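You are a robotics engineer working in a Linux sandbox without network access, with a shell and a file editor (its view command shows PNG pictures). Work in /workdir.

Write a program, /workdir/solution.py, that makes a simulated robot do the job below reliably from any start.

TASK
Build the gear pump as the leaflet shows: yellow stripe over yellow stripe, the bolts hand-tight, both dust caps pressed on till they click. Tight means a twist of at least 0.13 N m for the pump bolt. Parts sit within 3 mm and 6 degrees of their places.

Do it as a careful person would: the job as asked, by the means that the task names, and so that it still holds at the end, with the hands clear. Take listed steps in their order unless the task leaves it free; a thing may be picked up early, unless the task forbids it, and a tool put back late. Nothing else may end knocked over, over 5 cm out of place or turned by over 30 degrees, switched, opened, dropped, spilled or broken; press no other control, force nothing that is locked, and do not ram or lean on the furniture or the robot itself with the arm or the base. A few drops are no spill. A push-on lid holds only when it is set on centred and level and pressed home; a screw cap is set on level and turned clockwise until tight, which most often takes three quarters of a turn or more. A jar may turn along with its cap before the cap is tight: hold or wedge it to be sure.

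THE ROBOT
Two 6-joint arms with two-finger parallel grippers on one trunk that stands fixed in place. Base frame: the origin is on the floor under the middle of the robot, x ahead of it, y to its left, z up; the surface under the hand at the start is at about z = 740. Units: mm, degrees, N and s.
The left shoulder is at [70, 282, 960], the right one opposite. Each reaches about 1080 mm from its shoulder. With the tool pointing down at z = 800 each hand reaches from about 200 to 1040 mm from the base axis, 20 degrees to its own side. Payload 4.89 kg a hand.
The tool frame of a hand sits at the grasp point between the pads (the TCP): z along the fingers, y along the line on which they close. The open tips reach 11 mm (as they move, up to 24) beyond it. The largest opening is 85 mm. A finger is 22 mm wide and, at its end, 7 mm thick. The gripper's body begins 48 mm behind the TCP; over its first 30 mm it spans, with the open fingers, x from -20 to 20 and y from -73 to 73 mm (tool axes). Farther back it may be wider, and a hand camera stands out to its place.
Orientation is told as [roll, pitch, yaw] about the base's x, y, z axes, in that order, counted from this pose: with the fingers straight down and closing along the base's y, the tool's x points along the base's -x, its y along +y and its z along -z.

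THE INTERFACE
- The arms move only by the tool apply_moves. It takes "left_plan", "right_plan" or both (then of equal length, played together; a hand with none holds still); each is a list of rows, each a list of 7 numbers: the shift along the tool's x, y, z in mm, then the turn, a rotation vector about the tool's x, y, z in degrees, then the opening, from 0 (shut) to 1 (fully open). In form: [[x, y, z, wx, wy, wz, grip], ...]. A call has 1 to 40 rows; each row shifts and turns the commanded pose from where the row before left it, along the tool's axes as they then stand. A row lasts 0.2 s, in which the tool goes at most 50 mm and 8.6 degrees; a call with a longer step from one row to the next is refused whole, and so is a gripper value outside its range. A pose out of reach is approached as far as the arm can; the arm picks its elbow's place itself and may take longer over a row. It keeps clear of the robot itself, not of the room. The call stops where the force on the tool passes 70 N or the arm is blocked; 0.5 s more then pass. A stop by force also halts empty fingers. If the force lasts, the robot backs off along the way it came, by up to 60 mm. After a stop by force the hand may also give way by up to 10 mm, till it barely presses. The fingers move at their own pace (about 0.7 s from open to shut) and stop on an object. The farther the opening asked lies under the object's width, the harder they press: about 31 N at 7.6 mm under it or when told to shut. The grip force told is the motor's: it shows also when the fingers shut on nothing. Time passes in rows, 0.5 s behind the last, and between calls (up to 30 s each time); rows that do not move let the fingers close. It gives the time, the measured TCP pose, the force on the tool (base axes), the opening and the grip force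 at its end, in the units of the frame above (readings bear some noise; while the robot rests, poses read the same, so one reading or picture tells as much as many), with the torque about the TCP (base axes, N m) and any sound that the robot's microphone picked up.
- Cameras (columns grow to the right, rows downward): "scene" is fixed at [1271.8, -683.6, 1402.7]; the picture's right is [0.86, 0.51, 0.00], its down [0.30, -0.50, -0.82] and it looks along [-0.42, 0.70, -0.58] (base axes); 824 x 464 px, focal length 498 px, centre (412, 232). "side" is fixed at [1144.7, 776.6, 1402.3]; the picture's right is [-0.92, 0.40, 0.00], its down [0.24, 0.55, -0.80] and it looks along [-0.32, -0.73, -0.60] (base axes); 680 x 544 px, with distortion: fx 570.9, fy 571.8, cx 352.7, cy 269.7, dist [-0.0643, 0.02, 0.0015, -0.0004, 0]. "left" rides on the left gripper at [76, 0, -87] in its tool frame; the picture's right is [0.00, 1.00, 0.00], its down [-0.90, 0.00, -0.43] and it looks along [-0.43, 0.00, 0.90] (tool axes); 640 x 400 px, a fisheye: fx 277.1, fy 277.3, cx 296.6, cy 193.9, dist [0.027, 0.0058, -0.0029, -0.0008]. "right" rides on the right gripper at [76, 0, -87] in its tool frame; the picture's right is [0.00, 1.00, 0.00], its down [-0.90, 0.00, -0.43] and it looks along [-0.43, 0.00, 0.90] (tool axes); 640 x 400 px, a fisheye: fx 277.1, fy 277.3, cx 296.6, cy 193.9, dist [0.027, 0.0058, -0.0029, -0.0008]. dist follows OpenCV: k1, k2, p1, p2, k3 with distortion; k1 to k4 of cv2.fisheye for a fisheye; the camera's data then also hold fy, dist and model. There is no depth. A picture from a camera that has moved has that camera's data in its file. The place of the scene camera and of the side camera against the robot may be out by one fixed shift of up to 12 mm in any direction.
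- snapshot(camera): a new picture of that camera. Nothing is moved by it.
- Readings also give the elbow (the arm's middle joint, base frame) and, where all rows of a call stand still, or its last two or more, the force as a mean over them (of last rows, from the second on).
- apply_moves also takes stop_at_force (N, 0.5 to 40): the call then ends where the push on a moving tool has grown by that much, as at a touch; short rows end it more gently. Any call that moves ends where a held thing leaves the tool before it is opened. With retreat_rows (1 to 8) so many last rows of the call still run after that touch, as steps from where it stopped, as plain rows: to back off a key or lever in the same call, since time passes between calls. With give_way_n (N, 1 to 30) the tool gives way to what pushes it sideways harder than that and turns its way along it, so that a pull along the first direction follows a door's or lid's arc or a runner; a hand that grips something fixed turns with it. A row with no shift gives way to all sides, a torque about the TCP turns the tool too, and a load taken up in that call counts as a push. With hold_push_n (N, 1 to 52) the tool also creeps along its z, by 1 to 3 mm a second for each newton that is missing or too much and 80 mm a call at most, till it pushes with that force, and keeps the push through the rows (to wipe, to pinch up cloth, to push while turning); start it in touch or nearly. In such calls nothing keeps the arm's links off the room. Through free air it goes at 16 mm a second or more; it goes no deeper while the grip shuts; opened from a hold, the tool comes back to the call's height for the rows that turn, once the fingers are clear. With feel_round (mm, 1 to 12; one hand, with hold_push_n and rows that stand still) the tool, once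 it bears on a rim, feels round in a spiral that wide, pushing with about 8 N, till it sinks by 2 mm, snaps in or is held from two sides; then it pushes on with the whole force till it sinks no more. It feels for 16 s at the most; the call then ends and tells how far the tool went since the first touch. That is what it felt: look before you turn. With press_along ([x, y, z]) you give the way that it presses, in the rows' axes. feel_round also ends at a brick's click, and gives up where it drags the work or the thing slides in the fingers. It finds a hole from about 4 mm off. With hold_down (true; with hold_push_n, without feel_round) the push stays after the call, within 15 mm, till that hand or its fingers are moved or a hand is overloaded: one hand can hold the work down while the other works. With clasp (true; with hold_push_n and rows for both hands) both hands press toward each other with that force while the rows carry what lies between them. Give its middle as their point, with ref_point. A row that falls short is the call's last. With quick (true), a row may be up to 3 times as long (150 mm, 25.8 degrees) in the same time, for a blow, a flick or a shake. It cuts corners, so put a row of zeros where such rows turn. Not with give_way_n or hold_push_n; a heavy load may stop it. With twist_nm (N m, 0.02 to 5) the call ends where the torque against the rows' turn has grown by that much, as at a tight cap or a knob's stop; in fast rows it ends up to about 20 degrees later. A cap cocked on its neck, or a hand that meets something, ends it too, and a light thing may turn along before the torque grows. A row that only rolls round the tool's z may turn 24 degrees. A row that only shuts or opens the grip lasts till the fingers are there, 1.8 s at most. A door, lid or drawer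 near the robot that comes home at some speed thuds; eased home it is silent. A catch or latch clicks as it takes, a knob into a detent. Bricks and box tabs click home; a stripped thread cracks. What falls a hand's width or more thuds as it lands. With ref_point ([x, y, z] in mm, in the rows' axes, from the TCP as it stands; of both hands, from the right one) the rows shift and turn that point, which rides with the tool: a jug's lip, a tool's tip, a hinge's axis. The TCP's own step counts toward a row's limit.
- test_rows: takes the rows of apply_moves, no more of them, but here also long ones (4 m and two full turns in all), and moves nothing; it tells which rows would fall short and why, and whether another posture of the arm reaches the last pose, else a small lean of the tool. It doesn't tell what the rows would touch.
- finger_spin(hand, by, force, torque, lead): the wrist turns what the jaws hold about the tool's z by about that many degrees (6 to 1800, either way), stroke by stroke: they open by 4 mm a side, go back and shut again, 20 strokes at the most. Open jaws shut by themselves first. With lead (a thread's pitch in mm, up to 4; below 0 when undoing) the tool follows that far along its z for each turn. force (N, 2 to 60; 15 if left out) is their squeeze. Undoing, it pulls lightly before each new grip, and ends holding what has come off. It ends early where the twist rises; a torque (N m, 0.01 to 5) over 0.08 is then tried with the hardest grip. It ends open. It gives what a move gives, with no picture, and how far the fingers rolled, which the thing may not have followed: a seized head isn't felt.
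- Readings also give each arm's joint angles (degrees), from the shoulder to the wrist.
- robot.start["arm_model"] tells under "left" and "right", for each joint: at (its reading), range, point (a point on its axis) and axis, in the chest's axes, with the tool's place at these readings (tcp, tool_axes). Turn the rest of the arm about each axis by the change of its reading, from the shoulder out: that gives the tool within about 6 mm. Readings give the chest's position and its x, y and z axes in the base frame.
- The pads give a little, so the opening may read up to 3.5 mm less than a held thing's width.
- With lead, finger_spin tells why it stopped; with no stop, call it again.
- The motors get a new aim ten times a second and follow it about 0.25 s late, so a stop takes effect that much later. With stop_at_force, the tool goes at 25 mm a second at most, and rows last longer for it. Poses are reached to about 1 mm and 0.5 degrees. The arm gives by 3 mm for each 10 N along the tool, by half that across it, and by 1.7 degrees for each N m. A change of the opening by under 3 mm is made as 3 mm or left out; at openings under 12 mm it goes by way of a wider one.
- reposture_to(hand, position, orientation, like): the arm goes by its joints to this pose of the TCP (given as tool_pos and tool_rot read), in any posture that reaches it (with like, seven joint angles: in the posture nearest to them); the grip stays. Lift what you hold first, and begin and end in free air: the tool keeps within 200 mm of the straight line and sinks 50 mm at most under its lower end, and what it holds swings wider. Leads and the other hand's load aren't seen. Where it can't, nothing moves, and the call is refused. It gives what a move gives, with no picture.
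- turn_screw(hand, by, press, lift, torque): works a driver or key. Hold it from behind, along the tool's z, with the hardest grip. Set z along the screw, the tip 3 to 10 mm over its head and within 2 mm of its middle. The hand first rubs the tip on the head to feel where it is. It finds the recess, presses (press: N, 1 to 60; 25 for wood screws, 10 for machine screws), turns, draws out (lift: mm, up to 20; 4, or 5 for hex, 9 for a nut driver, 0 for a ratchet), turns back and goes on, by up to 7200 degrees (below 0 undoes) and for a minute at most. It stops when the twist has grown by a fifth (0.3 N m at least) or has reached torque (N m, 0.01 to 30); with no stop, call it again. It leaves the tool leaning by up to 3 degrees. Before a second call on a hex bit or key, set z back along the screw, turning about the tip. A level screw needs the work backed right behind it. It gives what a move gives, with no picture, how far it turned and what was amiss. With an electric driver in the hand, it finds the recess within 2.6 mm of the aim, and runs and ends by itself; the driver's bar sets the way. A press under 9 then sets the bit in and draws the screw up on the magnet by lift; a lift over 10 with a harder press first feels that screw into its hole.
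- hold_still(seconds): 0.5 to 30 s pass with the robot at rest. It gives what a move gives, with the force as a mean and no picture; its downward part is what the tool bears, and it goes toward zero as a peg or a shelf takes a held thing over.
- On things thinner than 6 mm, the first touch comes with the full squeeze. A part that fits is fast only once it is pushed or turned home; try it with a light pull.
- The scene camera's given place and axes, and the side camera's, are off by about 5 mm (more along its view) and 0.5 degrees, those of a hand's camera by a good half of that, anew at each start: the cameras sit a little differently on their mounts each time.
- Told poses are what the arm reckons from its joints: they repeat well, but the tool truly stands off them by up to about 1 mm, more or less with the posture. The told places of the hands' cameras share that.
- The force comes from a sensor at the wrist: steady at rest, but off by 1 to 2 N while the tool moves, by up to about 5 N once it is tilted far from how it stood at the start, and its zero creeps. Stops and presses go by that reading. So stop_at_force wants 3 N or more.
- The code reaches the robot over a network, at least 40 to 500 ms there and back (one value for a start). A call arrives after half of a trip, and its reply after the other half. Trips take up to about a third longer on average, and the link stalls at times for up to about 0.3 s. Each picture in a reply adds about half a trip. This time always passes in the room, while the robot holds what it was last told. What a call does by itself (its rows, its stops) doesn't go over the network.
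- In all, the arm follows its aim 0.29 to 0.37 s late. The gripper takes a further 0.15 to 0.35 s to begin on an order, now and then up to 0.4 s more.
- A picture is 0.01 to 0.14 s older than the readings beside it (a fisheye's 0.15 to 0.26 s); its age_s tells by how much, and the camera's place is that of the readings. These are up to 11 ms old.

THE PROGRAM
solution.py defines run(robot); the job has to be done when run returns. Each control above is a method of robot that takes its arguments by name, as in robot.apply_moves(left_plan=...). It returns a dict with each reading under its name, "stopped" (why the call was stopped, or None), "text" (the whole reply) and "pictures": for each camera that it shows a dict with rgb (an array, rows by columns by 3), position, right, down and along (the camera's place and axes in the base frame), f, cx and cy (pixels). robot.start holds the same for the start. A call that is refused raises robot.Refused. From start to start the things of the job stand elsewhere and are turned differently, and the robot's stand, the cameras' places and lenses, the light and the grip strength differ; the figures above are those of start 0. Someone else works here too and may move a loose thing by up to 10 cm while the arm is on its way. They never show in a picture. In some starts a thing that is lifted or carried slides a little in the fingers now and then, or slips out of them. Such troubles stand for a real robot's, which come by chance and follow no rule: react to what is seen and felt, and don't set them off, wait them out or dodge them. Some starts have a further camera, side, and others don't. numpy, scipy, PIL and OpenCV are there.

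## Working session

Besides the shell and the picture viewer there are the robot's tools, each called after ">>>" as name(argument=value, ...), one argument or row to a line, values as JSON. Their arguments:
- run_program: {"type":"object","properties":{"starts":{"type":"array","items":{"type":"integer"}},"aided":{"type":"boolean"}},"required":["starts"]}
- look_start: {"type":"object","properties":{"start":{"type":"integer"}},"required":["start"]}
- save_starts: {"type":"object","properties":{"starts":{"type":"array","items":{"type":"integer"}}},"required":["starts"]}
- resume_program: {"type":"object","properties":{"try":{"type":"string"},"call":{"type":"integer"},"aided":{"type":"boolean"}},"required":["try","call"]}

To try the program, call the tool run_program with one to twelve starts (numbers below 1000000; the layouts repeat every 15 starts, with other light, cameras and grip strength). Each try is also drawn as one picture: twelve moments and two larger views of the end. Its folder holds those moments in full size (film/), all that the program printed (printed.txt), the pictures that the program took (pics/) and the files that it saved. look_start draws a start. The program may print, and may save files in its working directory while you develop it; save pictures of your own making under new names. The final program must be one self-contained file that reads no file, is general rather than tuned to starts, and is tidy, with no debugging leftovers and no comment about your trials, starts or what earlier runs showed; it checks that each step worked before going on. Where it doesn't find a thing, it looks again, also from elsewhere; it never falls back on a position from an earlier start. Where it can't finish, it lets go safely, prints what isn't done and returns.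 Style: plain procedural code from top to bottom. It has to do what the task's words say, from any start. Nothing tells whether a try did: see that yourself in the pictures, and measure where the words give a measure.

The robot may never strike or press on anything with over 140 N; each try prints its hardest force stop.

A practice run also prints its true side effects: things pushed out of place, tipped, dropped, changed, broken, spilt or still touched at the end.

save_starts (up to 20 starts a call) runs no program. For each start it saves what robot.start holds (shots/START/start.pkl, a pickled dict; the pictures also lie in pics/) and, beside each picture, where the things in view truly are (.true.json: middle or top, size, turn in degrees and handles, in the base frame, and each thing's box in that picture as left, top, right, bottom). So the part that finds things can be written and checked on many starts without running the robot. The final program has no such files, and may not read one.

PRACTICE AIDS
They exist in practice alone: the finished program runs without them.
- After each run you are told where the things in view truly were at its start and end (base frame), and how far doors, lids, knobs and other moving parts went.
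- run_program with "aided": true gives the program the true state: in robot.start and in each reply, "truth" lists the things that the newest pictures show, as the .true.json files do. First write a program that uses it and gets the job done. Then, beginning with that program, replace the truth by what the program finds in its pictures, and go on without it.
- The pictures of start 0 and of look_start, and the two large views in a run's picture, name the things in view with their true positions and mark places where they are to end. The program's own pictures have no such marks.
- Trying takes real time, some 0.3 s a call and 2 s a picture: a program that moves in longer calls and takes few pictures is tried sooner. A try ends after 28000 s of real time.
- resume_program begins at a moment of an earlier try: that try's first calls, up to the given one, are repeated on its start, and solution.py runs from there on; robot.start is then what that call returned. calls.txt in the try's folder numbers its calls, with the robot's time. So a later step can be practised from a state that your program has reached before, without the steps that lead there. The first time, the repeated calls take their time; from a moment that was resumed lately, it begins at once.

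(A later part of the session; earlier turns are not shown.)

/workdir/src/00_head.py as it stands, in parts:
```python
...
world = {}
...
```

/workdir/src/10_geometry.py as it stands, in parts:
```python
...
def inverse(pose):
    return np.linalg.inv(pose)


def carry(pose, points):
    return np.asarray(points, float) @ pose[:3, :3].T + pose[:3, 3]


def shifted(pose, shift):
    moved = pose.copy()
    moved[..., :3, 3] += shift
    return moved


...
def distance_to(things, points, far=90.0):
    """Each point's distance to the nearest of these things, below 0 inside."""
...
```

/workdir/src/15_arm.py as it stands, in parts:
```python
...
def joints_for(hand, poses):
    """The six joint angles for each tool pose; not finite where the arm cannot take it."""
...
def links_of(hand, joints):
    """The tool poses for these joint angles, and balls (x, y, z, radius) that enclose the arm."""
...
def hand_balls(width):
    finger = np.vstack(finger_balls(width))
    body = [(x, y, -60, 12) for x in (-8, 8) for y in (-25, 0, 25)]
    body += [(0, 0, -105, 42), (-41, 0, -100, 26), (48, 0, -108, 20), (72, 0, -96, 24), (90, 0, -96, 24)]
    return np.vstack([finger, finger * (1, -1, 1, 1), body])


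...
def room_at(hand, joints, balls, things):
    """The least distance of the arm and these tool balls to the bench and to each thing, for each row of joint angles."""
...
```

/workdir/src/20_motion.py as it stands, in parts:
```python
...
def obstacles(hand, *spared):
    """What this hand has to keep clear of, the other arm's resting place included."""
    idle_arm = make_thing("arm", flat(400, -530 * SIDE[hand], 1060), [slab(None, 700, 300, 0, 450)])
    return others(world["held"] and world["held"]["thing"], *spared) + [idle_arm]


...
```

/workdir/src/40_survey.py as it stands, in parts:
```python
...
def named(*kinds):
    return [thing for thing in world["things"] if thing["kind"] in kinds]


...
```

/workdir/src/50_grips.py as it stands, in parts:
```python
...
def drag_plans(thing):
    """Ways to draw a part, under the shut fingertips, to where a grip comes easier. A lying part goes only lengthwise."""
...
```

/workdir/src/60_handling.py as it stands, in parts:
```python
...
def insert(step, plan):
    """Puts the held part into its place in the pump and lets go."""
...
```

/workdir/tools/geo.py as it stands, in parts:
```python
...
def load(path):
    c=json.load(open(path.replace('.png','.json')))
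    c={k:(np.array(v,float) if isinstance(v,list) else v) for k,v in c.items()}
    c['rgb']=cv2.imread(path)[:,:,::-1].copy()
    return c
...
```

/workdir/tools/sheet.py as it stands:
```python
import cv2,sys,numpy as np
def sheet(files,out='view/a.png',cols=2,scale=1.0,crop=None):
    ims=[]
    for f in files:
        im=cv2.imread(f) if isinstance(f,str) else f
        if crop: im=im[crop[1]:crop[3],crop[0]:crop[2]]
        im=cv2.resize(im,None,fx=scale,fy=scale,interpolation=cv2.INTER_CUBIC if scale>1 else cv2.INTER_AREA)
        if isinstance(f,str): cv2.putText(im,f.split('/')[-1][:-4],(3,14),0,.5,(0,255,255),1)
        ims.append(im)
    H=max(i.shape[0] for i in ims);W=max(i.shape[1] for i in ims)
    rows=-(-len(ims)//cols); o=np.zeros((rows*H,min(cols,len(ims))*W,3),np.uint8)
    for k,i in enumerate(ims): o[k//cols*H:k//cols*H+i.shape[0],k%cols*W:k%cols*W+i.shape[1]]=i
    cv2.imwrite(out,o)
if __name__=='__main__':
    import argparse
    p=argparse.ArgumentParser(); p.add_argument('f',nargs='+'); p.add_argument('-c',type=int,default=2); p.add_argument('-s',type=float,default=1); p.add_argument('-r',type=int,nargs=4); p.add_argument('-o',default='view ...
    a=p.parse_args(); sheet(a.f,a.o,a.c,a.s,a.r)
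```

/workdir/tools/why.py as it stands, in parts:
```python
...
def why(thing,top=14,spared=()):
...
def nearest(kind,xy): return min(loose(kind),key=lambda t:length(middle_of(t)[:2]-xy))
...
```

```bash
cd /workdir && cat tools/devhooks.py tools/lg.sh tools/why.py tools/dev.py; ls tools
```

```text
# ---- development hooks
import os, sys, json, pickle, time, traceback
np.set_printoptions(precision=2, suppress=True, linewidth=200)
DEV = {"calls": 0, "last_move": 0, "log": None, "truth": [], "n": 0, "troubles": [], "pics": 0}
NAMES = {'bronze bushing': 'bushing', 'dowel pin': 'dowel', 'gear housing': 'housing', 'pump cover': 'cover', 'blue dust cap': 'blue cap', 'red dust cap': 'red cap', 'pump bolt': 'bolt'}


def log(*a):
    if DEV["log"] is None:
        DEV["log"] = open("log.txt", "a")
    print("%4d %6.0f" % (DEV["calls"], world["reply"].get("t", 0)), *a, file=DEV["log"], flush=True)


class Watch:
    def __init__(self, robot):
        self.robot, self.start, self.Refused = robot, robot.start, robot.Refused

    def __getattr__(self, name):
        def call(**k):
            DEV["calls"] += 1
            r = getattr(self.robot, name)(**k)
            if name == "apply_moves":
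                DEV["last_move"] = DEV["calls"]
            if name == "snapshot":
                DEV["pics"] += 1
            if r.get("truth"):
                DEV["truth"] = r["truth"]
            if r.get("heard") or (r.get("stopped") and not k.get("stop_at_force")) or (r.get("stopped") and "push" not in r["stopped"] and "force" not in r["stopped"]):
                log("   !!", name, "stopped:", r.get("stopped"), "heard:", r.get("heard"), r.get((world["busy"] or "left") + "_tool_pos") if "left the" in str(r.get("stopped")) else "")
            odd = {key: v for key, v in r.items() if "reach" in key or "short" in key or "leant" in key}
            if odd:
                log("   !!", odd)
            return r
        return call


def watch(robot):
    return Watch(robot)


def true_near(thing):
    T = DEV["truth"]
    T = T.get("things", []) if isinstance(T, dict) else T
    T = [t for t in T if isinstance(t, dict) and NAMES.get(t.get("name"), t.get("name")) == thing["kind"] and "centre" in t]
    return "true " + str(min((np.array(t["centre"]) for t in T), key=lambda c: length(c - middle_of(thing)))) if T else ""


def log_true(thing, tool, pose):
    T = DEV["truth"]
    T = T.get("things", []) if isinstance(T, dict) else T
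    T = [t for t in T if NAMES.get(t.get("name"), t.get("name")) == thing["kind"]]
    mid = carry(tool @ pose, thing["middle"])
    if T:
        t = min(T, key=lambda t: length(np.array(t["centre"]) - mid))
        off = np.array(t["centre"]) - mid
        log("   true in hand: world", off, "tool", off @ tool[:3, :3], "tilt", t["tilt"], "SLID" if 1.9 < length(off) < 40 else "")


def log_trouble():
    tb = traceback.extract_tb(sys.exc_info()[2])
    text = str(sys.exc_info()[1]) + " @ " + ">".join(f.name for f in tb[1:])
    DEV["troubles"].append((len(STEPS) - len(world["steps"]), text))
    log("  TROUBLE", text)


def log_map():
    for t in world["things"]:
        log("  map", t["kind"], middle_of(t), "%.0f" % yaw_of(t["pose"]), "%.2f" % t.get("score", 0))


def keep_view(view, thing, pose, name):
    points = outline_of(thing, pose, eye_of(view), [])[0]
    if not len(points):
        return
    uv = project(view, carry(pose, points))
    c, h = (uv.min(0) + uv.max(0)) / 2, (uv.max(0) - uv.min(0)).max() / 2 + 12
    s = 200 / h
    M = np.array([[s, 0, -(c[0] - h) * s], [0, s, -(c[1] - h) * s]])
    im = cv2.warpAffine(np.ascontiguousarray(np.clip(view["rgb"] * (105, 125, 110), 0, 255).astype(np.uint8)[:, :, ::-1]), M, (400, 400), flags=cv2.INTER_CUBIC)
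    for q in uv @ M[:, :2].T + M[:, 2]:
        cv2.circle(im, (int(round(q[0])), int(round(q[1]))), 1, (255, 0, 255), -1)
    cv2.imwrite("v%04d_%s_%s.jpg" % (DEV["calls"], name, thing["kind"].replace(" ", "")), im)


def state():
    return {k: v for k, v in world.items() if k not in ("robot", "reply")}


def checkpoint(n):
    if DEV["last_move"] != DEV["calls"]:
        play(world["busy"] or "left", [world["aim"][world["busy"] or "left"]])
    pickle.dump((state(), DEV["calls"]), open("w%02d.pkl" % n if n >= 0 else "wmap.pkl", "wb"))
    log("STEP", n, world["steps"][0][0], "cpu %.0f" % time.process_time())
    if n == DEV.get("stop"):
        raise Trouble("dev stop")


def resumed():
    if os.path.exists("/workdir/dev.json"):
        DEV.update(json.load(open("/workdir/dev.json")))
    if world["reply"].get("t", 0) < 1:
        return False
    for path in DEV["resume"].split():
        saved, DEV["calls"] = pickle.load(open(path, "rb"))
        if all(gap(saved["aim"][h], tool_pose(h))[0] < 2.5 for h in SIDE):
            break
    log("resumed", path)
    DEV["skip early"] = "wmap" not in path
    DEV["last_move"] = DEV["calls"]
    world.update(saved)
    return True


def summary():
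    log("END", len(world["steps"]), "left; pics", DEV["pics"], "cpu %.0f" % time.process_time())


_look = look


def look(hand):
    view = _look(hand)
    DEV["n"] += 1
    pickle.dump({"hand": hand, "tool": tool_pose(hand), "width": opening(hand), "state": state(), "truth": DEV["truth"]}, open("s%04d.pkl" % DEV["calls"], "wb"))
    return view


_learn_the_bench, _fetch_early, _do_step = learn_the_bench, fetch_early, do_step


def learn_the_bench():
    if not resumed():
        _learn_the_bench()
        log_map()
        checkpoint(-1)


def fetch_early():
    if not DEV.get("skip early"):
        _fetch_early()


def do_step(step):
    checkpoint(len(STEPS) - len(world["steps"]))
    _do_step(step)
#!/bin/bash
# lg.sh RUNDIR [grep -v pattern]: compact log
grep -v -E "guess|  map |slip |fit gripped|joint 6 at its end${2:+|$2}" runs/$1/log.txt | sed -E 's/stopped in row [0-9]+ \((left|right) hand\): //; s/the force on the tool changed by as much.*/STOP/; s/; the commanded pose.{0,40}//; s/ +/ /g; s/\[ /[/g; s/ \]/]/g' | cut -c1-${W:-170}
import sys; sys.path.insert(0,'/workdir/tools')
from dev import *
def why(thing,top=14,spared=()):
    grips=grips_for(thing['kind'],thing['way']); poses=same_poses(thing['kind'],thing['way'],thing['pose'])
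    tools=(poses[:,None]@np.array([g['tool'] for g in grips])); rows=[]
    for hand in SIDE:
        things=obstacles(hand,thing,*spared); names=['bench']+[t['kind'] for t in things]
        for gi,g in enumerate(grips):
            J=joints_for(hand,tools[:,gi]); ok=within_ranges(J)
            if not ok.any(): continue
            worst=np.full(ok.sum(),99.); who=np.zeros(ok.sum(),int); st=np.zeros(ok.sum(),int)
            for k,c in enumerate([lambda t:t,lambda t:t@frame((0,0,-55)),lambda t:t@frame((0,0,-20)),lambda t:raised(t,8)]):
                j=joints_for(hand,c(tools[ok,gi])); bad=~within_ranges(j)
                r=room_at(hand,np.nan_to_num(j),hand_balls(g['open']),things); r[0]=np.where(r[0]>0.4,40,r[0]); m=np.where(bad,-98,r.min(0))
                u=m<worst; worst[u]=m[u]; who[u]=r.argmin(0)[u]; st[u]=k
            i=worst.argmax(); T=tools[ok,gi][i]
            rows.append((worst[i],hand,names[who[i]],st[i],'z',T[:3,2],'x',T[:3,0],'w',g['width'],'cost %.1f'%g['cost'],J[ok][i].round()))
    rows.sort(key=lambda r:-r[0])
    print(thing['kind'],middle_of(thing),'axis',thing['pose'][:3,2],len(rows))
    for r in rows[:top]: print('  %.1f'%r[0],*r[1:])
def nearest(kind,xy): return min(loose(kind),key=lambda t:length(middle_of(t)[:2]-xy))
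if __name__=='__main__':
    d=pickle.load(open(sys.argv[1],'rb')); world.update(d['state'] if isinstance(d,dict) else d[0])
    why(nearest(sys.argv[2],[float(a) for a in sys.argv[3:5]]))
"""offline access to the program's parts"""
import glob, json, os, sys, pickle, time
import numpy as np, cv2
np.set_printoptions(precision=2,suppress=True,linewidth=150)
sys.path.insert(0,'/workdir/tools')
from sheet import sheet
for f in sorted(glob.glob('/workdir/src/[0-9]*.py')): exec(compile(open(f).read(),f,'exec'))
world.update(mount={'left':np.eye(4),'right':np.eye(4)},things=[],held=None,busy=None,sounds='',pump={});world['ruled out']=[];world['failed']=[]
def log(*a): print(*a)
def keep_view(*a): pass
NOM=np.eye(4); NOM[:3]=np.array([[0,1,0],[-.9030,0,-.4297],[-.4297,0,.9030],[76.2,0,-86.9]]).T
def loadview(path,width=85):
    c=json.load(open(path.replace('.png','.json'))); c['rgb']=cv2.imread(path)[:,:,::-1].copy()
    T=np.eye(4); T[:3]=np.array([c[k] for k in ('right','down','along','position')]).T
    v=make_view('left' if 'left' in path else 'right',c,T@np.linalg.inv(NOM),width); v['raw']=c['rgb']; v['path']=path
    return v
def overlay(view,items,scale=5,size=None,px=200):
    uv=np.vstack([project(view,carry(p,o[:,:3])) for p,o in items]); c=(uv.min(0)+uv.max(0))/2
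    h=size or int((uv.max(0)-uv.min(0)).max()/2+8); scale=scale if size else px/h
    M=np.array([[scale,0,-(c[0]-h)*scale],[0,scale,-(c[1]-h)*scale]])
    im=cv2.warpAffine(np.ascontiguousarray(view['raw'][:,:,::-1]),M,(int(2*h*scale),int(2*h*scale)),flags=cv2.INTER_CUBIC)
    for q in uv@M[:,:2].T+M[:,2]: cv2.circle(im,(int(round(q[0])),int(round(q[1]))),1,(255,0,255),-1)
    return im
NAMES={'bronze bushing':'bushing','dowel pin':'dowel','gear housing':'housing','pump cover':'cover','blue dust cap':'blue cap','red dust cap':'red cap','pump bolt':'bolt'}
def truths(s):
    return [dict(t,name=NAMES.get(t['name'],t['name'])) for t in json.load(open(f'/workdir/shots/{s%15}/pics/000_scene.true.json'))['things']]
cal0.npy
dev.py
devhooks.py
exp_common.py
geo.py
lg.sh
lib0.py
meas1.py
meas2.py
meas3.py
meas4.py
mkexp.sh
mount0.npy
sheet.py
summ.py
t1.py
t10.py
t11.py
t12.py
t13.py
t14.py
t15.py
t16.py
t17.py
t18.py
t19.py
t2.py
t20.py
t21.py
t3.py
t4.py
t5.py
t6.py
t7.py
t8.py
t9.py
vs.py
why.py
x_drag.py
x_probe.py
```

```bash
cd /workdir && ls runs | grep 027; for s in 16 18 24; do echo "=== $s"; tools/lg.sh 027_start$s "felt left|in hand|circle|close in|gripped|touch" | head -40; done
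```

```text
027_start15
027_start16
027_start18
027_start19
027_start20
027_start21
027_start22
027_start23
027_start24
027_start26
027_start27
027_start29
=== 16
 73 128 calibrated right [1.26 1.76 2.54] [-0.36 -0. -0.15] [859.6 0.2 739.75] 89.96659764200425 0.9780396357793251
 99 176 calibrated left [2.47 -4.06 10.42] [0.03 0.22 0.02] [860.49 0.02 738.97] 89.96853146351086 0.9736133548734518
 99 176 stripe 0.002705848270303536 -0.11865410967605186
 106 202 STEP -1 bushing cpu 28
 106 202 plan drag housing [1086.96 161.78 751.] left [-95.26 55. 0.] cost 7.6
 109 220 drag: moved 2.0 0.6 true [1087. 161. 751.]
 111 224 !! {'the left upper arm leant on something, up to 17 N': ''}
 115 240 plan bolt [794.53 -44.86 747.78] left tilt 32 cost 5.3 lying [626. 482.91 744.6]
 132 287 plan bushing [971.14 -19.18 750.] right tilt 28 cost 5.0 upright [620. -325. 740.]
 149 337 plan drag bolt [994.74 42.88 747.78] left [-28.29 -9.99 0.] cost 7.4
 154 356 drag: moved 0.5 0.0 true [995. 43. 747.]
 160 373 plan bolt [966.98 33.94 747.78] left tilt 33 cost 5.8 lying [895. 237. 744.6]
 163 389 plan bolt [989.6 37.18 747.78] left tilt 33 cost 10.0 lying [895. 237. 744.6]
 179 428 STEP 0 bushing cpu 97
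 179 428 plan bushing [714.48 -24.46 750.] right tilt 10 cost 1.8 None [859.59 -15.3 789.75]
 202 484 STEP 1 bushing cpu 103
 202 484 plan bushing [620. -325. 750.] right tilt 20 cost 1.8 None [859.61 15.7 789.75]
 225 533 STEP 2 dowel cpu 108
 225 533 plan dowel [750.4 -140.42 799.] right tilt 10 cost 1.5 None [859.57 -45.8 789.75]
 247 584 STEP 3 dowel cpu 112
 247 584 plan dowel [748.9 -180.92 799.] right tilt 20 cost 1.7 None [859.63 46.2 789.75]
 269 635 STEP 4 wear plate cpu 115
 269 635 plan wear plate [837.78 -289.55 753.] right tilt 36 cost 3.3 None [859.6 0.2 801.75]
 292 688 STEP 5 idler gear cpu 117
 292 688 plan idler gear [748.9 -230.42 813.] right tilt 20 cost 0.6 None [859.61 15.7 791.75]
 314 736 STEP 6 drive gear cpu 120
 314 736 plan drive gear [910.37 -224.44 790.] right tilt 28 cost 0.9 None [859.59 -15.3 753.75]
 342 794 STEP 7 housing cpu 122
 342 794 TROUBLE no grip on the housing @ place_part>move_part>plan_move
 343 796 TROUBLE no grip on the housing @ place_part>move_part>plan_move
 344 799 TROUBLE no grip on the housing @ place_part>move_part>plan_move
 345 802 TROUBLE no grip on the housing @ place_part>move_part>plan_move
 346 805 TROUBLE no grip on the housing @ place_part>move_part>plan_move
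 347 807 TROUBLE no grip on the housing @ place_part>move_part>plan_move
 348 810 TROUBLE no grip on the housing @ place_part>move_part>plan_move
 349 812 TROUBLE no grip on the housing @ place_part>move_part>plan_move
 350 815 TROUBLE no grip on the housing @ place_part>move_part>plan_move
 351 818 TROUBLE no grip on the housing @ place_part>move_part>plan_move
 352 820 TROUBLE no grip on the housing @ place_part>move_part>plan_move
 353 823 TROUBLE no grip on the housing @ place_part>move_part>plan_move
=== 18
 73 129 calibrated right [1.68 0.6 -2.95] [-0.28 -0.17 -0.07] [859.91 100.5 740.3] 90.01715506431823 0.9752155172413793
 98 179 calibrated left [2.69 -0.35 -7.8] [-0.36 0.11 -0.25] [860.34 100.19 740.36] 90.05537576988023 0.9782377919320594
 98 179 stripe 0.13076402873910434 -0.1366148893937066
 105 204 STEP -1 bushing cpu 26
 105 204 TROUBLE no grip on the bushing @ move_part>plan_move
 106 212 TROUBLE no grip on the bushing @ move_part>plan_move
 107 219 TROUBLE no grip on the bushing @ move_part>plan_move
 108 226 TROUBLE no grip on the bushing @ move_part>plan_move
 109 233 TROUBLE no grip on the bushing @ move_part>plan_move
 110 239 TROUBLE no grip on the bushing @ move_part>plan_move
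 111 246 TROUBLE no grip on the bushing @ move_part>plan_move
 112 253 TROUBLE no grip on the bushing @ move_part>plan_move
 113 260 TROUBLE no grip on the bushing @ move_part>plan_move
 114 267 TROUBLE no grip on the bushing @ move_part>plan_move
 115 273 TROUBLE no grip on the bushing @ move_part>plan_move
 116 280 TROUBLE no grip on the bushing @ move_part>plan_move
 117 287 STEP 0 bushing cpu 92
 117 287 plan bushing [676.11 -105.13 750.] left tilt 0 cost 1.5 None [860.35 84.69 790.36]
 139 331 STEP 1 bushing cpu 97
 139 331 plan bushing [852.53 -270.73 750.] right tilt 28 cost 2.4 None [859.9 116. 790.3]
 164 391 STEP 2 dowel cpu 101
 164 391 plan dowel [749.38 -40.98 799.] left tilt 0 cost 1.6 None [860.38 54.19 790.36]
 186 435 STEP 3 dowel cpu 104
 186 435 plan dowel [749.38 -79.98 799.] left tilt 20 cost 1.6 None [860.29 146.19 790.36]
 208 484 STEP 4 wear plate cpu 107
 208 484 plan wear plate [838.25 -186.06 753.] right tilt 36 cost 3.5 None [859.91 100.5 802.3]
 236 554 STEP 5 idler gear cpu 110
 236 554 plan idler gear [750.88 -130.98 813.] left tilt 20 cost 0.6 None [860.32 115.69 792.36]
 258 601 STEP 6 drive gear cpu 112
 258 601 plan drive gear [896.46 -50.55 790.] left tilt 28 cost 1.2 None [860.35 84.69 754.36]
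 283 653 STEP 7 housing cpu 115
 283 653 plan housing [1035.65 166.06 751.] left tilt 36 cost 8.0 upright [895. 375. 740.]
 299 687 plan housing [895. 375. 751.] left tilt 10 cost 1.5 None [860.34 100.19 810.36]
 322 741 STEP 8 bushing cpu 120
 322 741 plan bushing [804.69 -28.13 750.] left tilt 0 cost 2.3 None [860.35 84.69 832.36]
 344 788 STEP 9 bushing cpu 123
 344 788 TROUBLE no grip on the bushing @ place_part>move_part>plan_move
 345 790 TROUBLE no grip on the bushing @ place_part>move_part>plan_move
 346 791 TROUBLE no grip on the bushing @ place_part>move_part>plan_move
 347 793 TROUBLE no grip on the bushing @ place_part>move_part>plan_move
=== 24
 73 122 calibrated right [3.39 -1.52 1.78] [-0.11 0.09 0.11] [859.95 49.77 739.88] 89.9469465808406 0.9794037940379404
 100 167 calibrated left [0.17 0.31 2.69] [-0.31 -0.17 0.11] [859.32 49.84 738.79] 90.15860046602147 0.9792993630573248
 100 167 stripe 0.09648866576345308 -0.1036073486926817
 107 191 STEP -1 bushing cpu 26
 107 191 TROUBLE no grip on the bushing @ move_part>plan_move
 108 201 TROUBLE no grip on the bushing @ move_part>plan_move
 109 210 TROUBLE no grip on the bushing @ move_part>plan_move
 110 220 TROUBLE no grip on the bushing @ move_part>plan_move
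 111 228 TROUBLE no grip on the bushing @ move_part>plan_move
 112 238 TROUBLE no grip on the bushing @ move_part>plan_move
 113 247 TROUBLE no grip on the bushing @ move_part>plan_move
 114 256 TROUBLE no grip on the bushing @ move_part>plan_move
 115 265 TROUBLE no grip on the bushing @ move_part>plan_move
 116 274 TROUBLE no grip on the bushing @ move_part>plan_move
 117 283 TROUBLE no grip on the bushing @ move_part>plan_move
 118 292 TROUBLE no grip on the bushing @ move_part>plan_move
 119 301 STEP 0 bushing cpu 121
 119 301 plan bushing [598.72 -188.89 750.] right tilt 10 cost 1.8 None [859.94 34.27 789.88]
 143 350 STEP 1 bushing cpu 126
 143 350 plan bushing [842.99 -91.08 750.] right tilt 20 cost 2.1 None [859.97 65.27 789.88]
 168 401 STEP 2 dowel cpu 130
 168 401 plan dowel [748.68 -91.36 799.] left tilt 20 cost 1.7 None [859.44 3.84 788.79]
 190 445 STEP 3 dowel cpu 134
 190 445 plan dowel [748.68 -130.36 799.] left tilt 20 cost 1.7 None [859.19 95.84 788.79]
 208 475 !! apply_moves stopped: it sank and bears again, or is held from two sides
 213 493 STEP 4 wear plate cpu 136
 213 493 plan drive gear [851.37 -337.7 790.] right tilt 10 cost 2.6 upright [620. -350. 740.]
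 232 530 plan wear plate [835.47 -232.48 753.] right tilt 45 cost 3.5 None [859.95 49.77 801.88]
 257 589 STEP 5 idler gear cpu 142
 257 589 plan idler gear [750.18 -179.86 813.] left tilt 28 cost 0.7 None [859.27 65.34 790.79]
 279 637 STEP 6 drive gear cpu 145
 279 637 plan drive gear [620. -350. 790.] right tilt 28 cost 1.0 None [859.94 34.27 753.88]
 304 696 STEP 7 housing cpu 148
 304 696 plan housing [985.12 204.56 751.] left tilt 36 cost 2.2 None [859.32 49.84 808.79]
 334 766 STEP 8 bushing cpu 150
 334 766 plan bushing [907.27 -102.67 750.] right tilt 28 cost 1.9 None [859.94 34.27 831.88]
 358 817 STEP 9 bushing cpu 153
 358 817 TROUBLE no grip on the bushing @ place_part>move_part>plan_move
 359 821 TROUBLE no grip on the bushing @ place_part>move_part>plan_move
 360 824 TROUBLE no grip on the bushing @ place_part>move_part>plan_move
```

```bash
cd /workdir && grep "  map " runs/027_start24/log.txt | cut -c1-120; python tools/why.py runs/027_start24/wmap.pkl bushing 983 -18
```

```text
 106    177   map leaflet foot [536.  80. 743.] 90 0.51
 106    177   map leaflet [548.62  80.77 877.  ] 91 0.00
 106    177   map base [859.32  49.84 769.79] 90 0.57
 106    177   map low rack [769.62 254.02 762.5 ] 90 0.65
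 106    177   map tall rack [ 749.68 -165.36  770.  ] 90 0.68
 106    177   map wear plate [ 835.47 -232.48  753.  ] 94 0.68
 106    177   map housing [985.12 204.56 751.  ] 129 0.68
 106    177   map cover [867.04 246.24 761.  ] -80 0.42
 106    177   map plate stand [ 835.47 -232.48  744.25] 94 0.00
 106    177   map clutter [ 490. -514.  866.] 0 0.00
 106    177   map clutter [493. 621. 866.] 0 0.00
 106    177   map idler gear [ 750.18 -179.86  813.  ] 0 0.45
 106    177   map dowel [ 748.68 -130.36  799.  ] 0 0.32
 106    177   map dowel [748.68 -91.36 799.  ] 0 0.31
 106    177   map red cap [706.24 253.93 749.  ] 0 0.52
 106    177   map blue cap [698.91 166.04 749.  ] 0 0.58
 106    177   map bushing [ 598.72 -188.89  750.  ] 0 0.30
 106    177   map bushing [842.99 -91.08 750.  ] 0 0.22
 106    177   map bushing [ 907.27 -102.67  750.  ] 0 0.20
 106    177   map bushing [899.79  -0.25 756.  ] -0 0.17
 106    177   map bolt [678.62 352.29 747.78] -126 0.52
 106    177   map bolt [700.19  21.61 747.78] 165 0.51
 106    177   map bolt [992.04 416.05 747.78] 162 0.51
 106    177   map bolt [877.96 349.23 747.78] -16 0.48
 106    177   map drive gear [ 851.37 -337.7   790.  ] 0 0.41
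bushing [899.79  -0.25 756.  ] axis [0. 0. 1.] 66
  0.1 right base 0 z [ 0.15 -0.09 -0.98] x [ 0.85 -0.49  0.17] w 20 cost 0.0 [  20.   78.   18.  102.   98. -130.]
  0.1 right base 0 z [ 0.15 -0.09 -0.98] x [-0.85  0.49 -0.17] w 20 cost 0.0 [ 20.  78.  18. 102.  98.  50.]
  0.1 left base 0 z [ 0.15 -0.09 -0.98] x [-0.85  0.49 -0.17] w 20 cost 0.0 [ 18.  72.  31. 113.  88. -12.]
  0.1 left base 0 z [ 0.15 -0.09 -0.98] x [ 0.85 -0.49  0.17] w 20 cost 0.0 [ 18.  72.  31. 113.  88. 168.]
  -1.5 left base 0 z [ 0.15 -0.09 -0.98] x [ 0.85 -0.49  0.17] w 20 cost 1.5 [ 18.  72.  31. 113.  88. 168.]
  -1.5 left base 0 z [ 0.15 -0.09 -0.98] x [-0.85  0.49 -0.17] w 20 cost 1.5 [ 18.  72.  31. 113.  88. -12.]
  -1.5 right base 0 z [ 0.15 -0.09 -0.98] x [ 0.85 -0.49  0.17] w 20 cost 1.5 [  20.   78.   18.  102.   98. -130.]
  -1.5 right base 0 z [ 0.15 -0.09 -0.98] x [-0.85  0.49 -0.17] w 20 cost 1.5 [ 20.  78.  18. 102.  98.  50.]
  -4.4 right base 0 z [ 0.3  -0.17 -0.94] x [ 0.81 -0.47  0.34] w 20 cost 0.1 [  23.   73.   31.  117.  106. -129.]
  -4.4 right base 0 z [ 0.3  -0.17 -0.94] x [-0.81  0.47 -0.34] w 20 cost 0.1 [ 23.  73.  31. 117. 106.  51.]
  -4.4 left base 0 z [ 0.3  -0.17 -0.94] x [ 0.81 -0.47  0.34] w 20 cost 0.1 [ 17.  66.  48. 133.  86. 168.]
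  -4.4 left base 0 z [ 0.3  -0.17 -0.94] x [-0.81  0.47 -0.34] w 20 cost 0.1 [ 17.  66.  48. 133.  86. -12.]
  -5.0 right base 0 z [ 0.    0.62 -0.79] x [-0.   -0.79 -0.62] w 20 cost 3.4 [  8.  71.  40. 117.  52. -79.]
  -5.2 right base 0 z [-0.08  0.58 -0.81] x [-0.11  0.8   0.59] w 20 cost 0.3 [  9.  75.  29. 105.  54.  92.]
```

```bash
cd /workdir && grep -v guess runs/027_start16/log.txt | sed -n 1,60p | cut -c1-200; sed -n 105,118p runs/027_start16/calls.txt | cut -c1-250
```

```text
  73    128 calibrated right [1.26 1.76 2.54] [-0.36 -0.   -0.15] [859.6    0.2  739.75] 89.96659764200425 0.9780396357793251
  99    176 calibrated left [ 2.47 -4.06 10.42] [0.03 0.22 0.02] [860.49   0.02 738.97] 89.96853146351086 0.9736133548734518
  99    176 stripe 0.002705848270303536 -0.11865410967605186
 105    186   map leaflet foot [542. -16. 743.] 90 0.53
 105    186   map leaflet [554.28 -17.2  877.  ] 89 0.00
 105    186   map base [860.49   0.02 769.97] 90 0.61
 105    186   map low rack [770.41 205.86 762.5 ] 90 0.65
 105    186   map tall rack [ 749.9  -214.42  770.  ] 90 0.67
 105    186   map wear plate [ 837.78 -289.55  753.  ] 90 0.75
 105    186   map housing [1086.96  161.78  751.  ] 62 0.73
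 105    186   map cover [963.82 398.56 761.  ] -0 0.45
 105    186   map plate stand [ 837.78 -289.55  744.25] 90 0.00
 105    186   map clutter [ 491. -572.  866.] 0 0.00
 105    186   map clutter [495. 571. 866.] 0 0.00
 105    186   map idler gear [ 748.9  -230.42  813.  ] 0 0.44
 105    186   map dowel [ 748.9  -180.92  799.  ] 0 0.33
 105    186   map dowel [ 750.4  -140.42  799.  ] 0 0.30
 105    186   map red cap [678.2  187.11 749.  ] 0 0.59
 105    186   map blue cap [702.25 229.82 749.  ] 0 0.62
 105    186   map bushing [ 675.6  -263.79  750.  ] 0 0.39
 105    186   map bushing [669.61 -82.09 750.  ] 0 0.36
 105    186   map bushing [714.48 -24.46 750.  ] 0 0.33
 105    186   map bushing [971.14 -19.18 750.  ] 0 0.26
 105    186   map bolt [794.53 -44.86 747.78] 90 0.59
 105    186   map bolt [799.92 430.15 747.78] 26 0.56
 105    186   map bolt [647.03 270.36 747.78] -92 0.53
 105    186   map bolt [994.74  42.88 747.78] 19 0.47
 105    186   map drive gear [ 910.37 -224.44  790.  ] 0 0.44
 106    202 STEP -1 bushing cpu 28
 106    202   plan drag housing [1086.96  161.78  751.  ] left [-95.26  55.     0.  ] cost 7.6
 109    220    drag: moved 2.0 0.6 true [1087.  161.  751.]
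 111    224    !! {'the left upper arm leant on something, up to 17 N': ''}
 115    240   plan bolt [794.53 -44.86 747.78] left tilt 32 cost 5.3 lying [626.   482.91 744.6 ]
 119    256    close in 55.0 lying [794.21 -44.76 747.78] moved 0.5 0.2 true [794. -45. 747.]
 122    262    close in 22 lying [794.41 -45.17 747.78] moved 0.3 0.0 true [794. -45. 747.]
 124    267    gripped 9.2 [ 0.2 -0.6  1.4]
 126    268    fit gripped [0.06 0.05 0.02] share 0.74
 126    268    slip [0.79 0.09 0.32] [0.41 0.11 0.25]
 130    283    felt left -0.2 force [-0.1  0.   1.7] moment [-0.07  0.11  0.04] off [-1.07  0.05] stopped in row 11 (left hand): the force on the tool changed by as much as was asked; the commanded po
 132    287   plan bushing [971.14 -19.18 750.  ] right tilt 28 cost 5.0 upright [ 620. -325.  740.]
 136    307    close in 55.0 upright [970.68 -19.39 750.  ] moved 0.5 0.0 true [971. -20. 750.]
 139    311    close in 22 upright [970.48 -19.21 750.  ] moved 0.7 0.0 true [971. -20. 750.]
 141    315    gripped 19.9 [-0.6 -0.6  0.3]
 143    316    fit gripped [0.34 0.24 0.18] share 0.80
 143    316    slip [ 0.3  -0.81  0.2 ] [ 0.1  0.  -0. ]
 147    332    felt left 0.2 force [-0.3  0.3  1.4] moment [-0.09  0.07  0.03] off [-0.94 -0.03] stopped in row 10 (right hand): the force on the tool changed by as much as was asked; the commanded po
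 149    337   plan drag bolt [994.74  42.88 747.78] left [-28.29  -9.99   0.  ] cost 7.4
 154    356    drag: moved 0.5 0.0 true [995.  43. 747.]
 160    373   plan bolt [966.98  33.94 747.78] left tilt 33 cost 5.8 lying [895.  237.  744.6]
 163    389    close in 55.0 lying [989.6   37.18 747.78] moved 23.8 4.7 true [990.  37. 747.]
 163    389   plan bolt [989.6   37.18 747.78] left tilt 33 cost 10.0 lying [895.  237.  744.6]
 166    400    close in 55.0 lying [989.48  37.34 747.78] moved 0.1 0.2 true [990.  37. 747.]
 169    406    close in 22 lying [989.54  37.35 747.78] moved 0.1 0.2 true [990.  37. 747.]
 171    411    gripped 8.7 [ 0.7 -0.2  0.5]
 173    412    fit gripped [ 0.26 -0.38  0.05] share 0.84
 173    412    slip [0.08 0.21 0.05] [-0.11 -0.02  0.03]
 177    424    felt left -0.0 force [-0.4  0.3  2.1] moment [-0.11  0.06  0.03] off [0.1  0.25] stopped in row 11 (left hand): the force on the tool changed by as much as was asked; the commanded pose
 179    428 STEP 0 bushing cpu 97
 179    428   plan bushing [714.48 -24.46 750.  ] right tilt 10 cost 1.8 None [859.59 -15.3  789.75]
 183    451    close in 55.0 upright [714.12 -24.79 750.  ] moved 0.5 0.0 true [714. -25. 750.]
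105 186.5 s snapshot
106 202.1 s apply_moves
107 218.4 s apply_moves
108 219.6 s hold_still
109 219.8 s snapshot
110 224.4 s apply_moves
111 227.0 s apply_moves
112 235.1 s apply_moves
113 238.3 s apply_moves
114 239.5 s hold_still
115 239.7 s snapshot
116 254.1 s apply_moves
117 255.2 s apply_moves
118 256.4 s hold_still
```

```bash
cd /workdir && ls runs/027_start16 | head -30; ls runs/027_start16/film; ls runs/*.png | tail -3
```

```text
calls.txt
film
film.png
log.txt
pics
printed.txt
s0003.pkl
s0006.pkl
s0009.pkl
s0012.pkl
s0015.pkl
s0018.pkl
s0021.pkl
s0024.pkl
s0028.pkl
s0031.pkl
s0034.pkl
s0037.pkl
s0040.pkl
s0043.pkl
s0046.pkl
s0049.pkl
s0052.pkl
s0055.pkl
s0058.pkl
s0061.pkl
s0064.pkl
s0067.pkl
s0070.pkl
s0073.pkl
00_0s.png
01_23s.png
02_65s.png
03_96s.png
04_124s.png
05_181s.png
06_254s.png
07_354s.png
08_445s.png
09_551s.png
10_761s.png
11_837s.pngls: cannot access 'runs/*.png': No such file or directory
```

```bash
cd /workdir && cat > tools/t22.py <<'E'
import sys; sys.path.insert(0,'/workdir/tools')
from why import *
d=pickle.load(open('runs/027_start16/wmap.pkl','rb')); world.update(d[0])
h=nearest('housing',[1087,161])
t0=time.time(); plans=drag_plans(h); print(time.time()-t0,len(plans))
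for p in sorted(plans,key=lambda p:p['cost'])[:8]:
    J=joints_for(p['hand'],p['tool']); things=obstacles(p['hand'],h)
    r=room_at(p['hand'],J[None],hand_balls(0),things)[:,0]
    print(p['hand'],p['shift'],'%.1f %.1f'%(p['cost'],p['onward']),p['tool'][:3,3],p['tool'][:3,2],J.round(1),[( (['bench']+[t['kind'] for t in things])[i],round(r[i],1)) for i in np.argsort(r)[:2]])
p=min(plans,key=lambda p:p['cost'])
for s in np.linspace(0,1,8):
    T=shifted(p['tool'],s*p['shift']); J=joints_for('left',T); poses,arm=links_of('left',J[None])
    dd=distance_to(named('leaflet'),arm[0,:,:3],200.)-arm[0,:,3]; i=dd.argmin()
    print('%.2f'%s,J.round(1),i,dd[i].round(1),arm[0,i], carry(inverse(named('leaflet')[0]['pose']),arm[0,i,:3]))
print(named('leaflet')[0]['pose'])
print([t for t in json.load(open('shots/1/pics/000_scene.true.json'))['things'] if 'leaf' in t['name']])
why(h)
s=pickle.load(open('runs/027_start16/s0115.pkl','rb')); print(s['tool'],[t for t in s['truth'] if 'hous' in t['name']])
E
python tools/t22.py
```

```text
2.7928307056427 22
left [-95.26  55.     0.  ] 7.6 3.7 [1039.03  144.59  786.05] [ 0.58 -0.49 -0.66] [  1.6  78.1  37.6 157.8  62.1 -27.4] [('leaflet', np.float64(8.5)), ('bench', np.float64(17.1))]
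left [-110.    0.    0.] 7.6 3.8 [1039.03  144.59  786.05] [ 0.58 -0.49 -0.66] [  1.6  78.1  37.6 157.8  62.1 -27.4] [('leaflet', np.float64(8.5)), ('bench', np.float64(17.1))]
left [-55.    95.26   0.  ] 7.6 3.8 [1039.03  144.59  786.05] [ 0.58 -0.49 -0.66] [  1.6  78.1  37.6 157.8  62.1 -27.4] [('leaflet', np.float64(8.5)), ('bench', np.float64(17.1))]
left [-51.96  30.     0.  ] 7.8 3.9 [1039.03  144.59  786.05] [ 0.58 -0.49 -0.66] [  1.6  78.1  37.6 157.8  62.1 -27.4] [('leaflet', np.float64(8.5)), ('bench', np.float64(17.1))]
left [-60.   0.   0.] 7.8 3.9 [1039.03  144.59  786.05] [ 0.58 -0.49 -0.66] [  1.6  78.1  37.6 157.8  62.1 -27.4] [('leaflet', np.float64(8.5)), ('bench', np.float64(17.1))]
left [-30.    51.96   0.  ] 7.9 4.0 [1039.03  144.59  786.05] [ 0.58 -0.49 -0.66] [  1.6  78.1  37.6 157.8  62.1 -27.4] [('leaflet', np.float64(8.5)), ('bench', np.float64(17.1))]
left [  0. 110.   0.] 8.4 4.3 [1033.53  135.68  786.05] [ 0.64 -0.4  -0.66] [  3.7  76.6  41.6 163.6  69.1 -19.4] [('leaflet', np.float64(3.4)), ('bench', np.float64(17.1))]
left [-51.96 -30.     0.  ] 8.4 4.5 [1039.03  144.59  786.05] [ 0.58 -0.49 -0.66] [  1.6  78.1  37.6 157.8  62.1 -27.4] [('leaflet', np.float64(8.5)), ('bench', np.float64(17.1))]
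0.00 [  1.6  78.1  37.6 157.8  62.1 -27.4] 11 8.5 [ 471.71  270.19 1047.86   78.  ] [286.64 190.54  11.69]
0.14 [  1.1  75.2  43.8 160.9  61.7 -27.9] 11 22.7 [ 468.21  274.   1068.23   78.  ] [290.42 209.95  18.82]
0.29 [  0.6  72.8  49.2 163.6  61.4 -28.3] 11 37.2 [ 464.52  277.86 1085.82   78.  ] [294.25 227.05  24.39]
0.43 [  0.   70.6  54.1 166.   61.  -28.8] 11 51.3 [ 460.71  281.78 1101.42   78.  ] [298.13 242.48  28.85]
0.57 [ -0.5  68.5  58.6 168.3  60.6 -29.3] 11 64.8 [ 456.82  285.75 1115.49   78.  ] [302.06 256.62  32.5 ]
0.71 [ -1.1  66.7  62.8 170.3  60.2 -29.8] 10 76.7 [ 419.24  289.1  1113.82   78.  ] [305.08 273.99  -0.91]
0.86 [ -1.8  64.9  66.7 172.3  59.8 -30.4] 10 87.8 [ 415.76  292.83 1124.65   78.  ] [308.78 285.12   1.46]
1.00 [ -2.4  63.3  70.5 174.1  59.4 -30.9] 10 98.4 [ 412.28  296.61 1134.69   78.  ] [312.53 295.57   3.45]
[[  0.01  -0.5    0.87 554.28]
 [  1.     0.    -0.01 -17.2 ]
 [  0.     0.87   0.5  877.  ]
 [  0.     0.     0.     1.  ]]
[]
housing [1086.96  161.78  751.  ] axis [0. 0. 1.] 24
  -1.9 left clutter 0 z [ 0.64 -0.34 -0.68] x [-0.6   0.32 -0.73] w 22.3 cost 3.5 [ -0.  90.  12. 146.  70. -20.]
  -1.9 left clutter 0 z [ 0.64 -0.34 -0.68] x [ 0.6  -0.32  0.73] w 22.3 cost 3.5 [ -0.  90.  12. 146.  70. 160.]
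  -1.9 left clutter 0 z [ 0.64 -0.34 -0.68] x [ 0.6  -0.32  0.73] w 22.3 cost 3.5 [ -0.  90.  12. 146.  70. 160.]
  -1.9 left clutter 0 z [ 0.64 -0.34 -0.68] x [-0.6   0.32 -0.73] w 22.3 cost 3.5 [ -0.  90.  12. 146.  70. -20.]
  -4.8 left clutter 0 z [ 0.69 -0.37 -0.62] x [-0.54  0.29 -0.79] w 22.3 cost 3.7 [ -1.  89.  18. 155.  68. -19.]
  -4.8 left clutter 0 z [ 0.69 -0.37 -0.62] x [ 0.54 -0.29  0.79] w 22.3 cost 3.7 [ -1.  89.  18. 155.  68. 161.]
  -4.8 left clutter 0 z [ 0.69 -0.37 -0.62] x [ 0.54 -0.29  0.79] w 22.3 cost 3.7 [ -1.  89.  18. 155.  68. 161.]
  -4.8 left clutter 0 z [ 0.69 -0.37 -0.62] x [-0.54  0.29 -0.79] w 22.3 cost 3.7 [ -1.  89.  18. 155.  68. -19.]
  -20.8 left leaflet 0 z [ 0.69 -0.37 -0.62] x [ 0.54 -0.29  0.79] w 22.3 cost 3.7 [  5.  82.  33. 165.  72. 165.]
  -20.8 left leaflet 0 z [ 0.69 -0.37 -0.62] x [-0.54  0.29 -0.79] w 22.3 cost 3.7 [  5.  82.  33. 165.  72. -15.]
  -20.8 left leaflet 0 z [ 0.69 -0.37 -0.62] x [-0.54  0.29 -0.79] w 22.3 cost 3.7 [  5.  82.  33. 165.  72. -15.]
  -20.8 left leaflet 0 z [ 0.69 -0.37 -0.62] x [ 0.54 -0.29  0.79] w 22.3 cost 3.7 [  5.  82.  33. 165.  72. 165.]
  -22.8 left leaflet 0 z [ 0.64 -0.34 -0.68] x [ 0.6  -0.32  0.73] w 22.3 cost 3.5 [  5.  82.  30. 157.  73. 164.]
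  -22.8 left leaflet 0 z [ 0.64 -0.34 -0.68] x [ 0.6  -0.32  0.73] w 22.3 cost 3.5 [  5.  82.  30. 157.  73. 164.]
[[ -0.5    0.65   0.58 941.  ]
 [  0.43   0.76  -0.49 201.1 ]
 [ -0.76   0.    -0.65 801.2 ]
 [  0.     0.     0.     1.  ]] [{'name': 'gear housing', 'centre': [1069.0, 169.0, 751.0], 'size': [108.0, 58.0, 22.0], 'yaw': -120.0, 'tilt': 0, 'foot_top_z': [740.0, 762.0]}]
```

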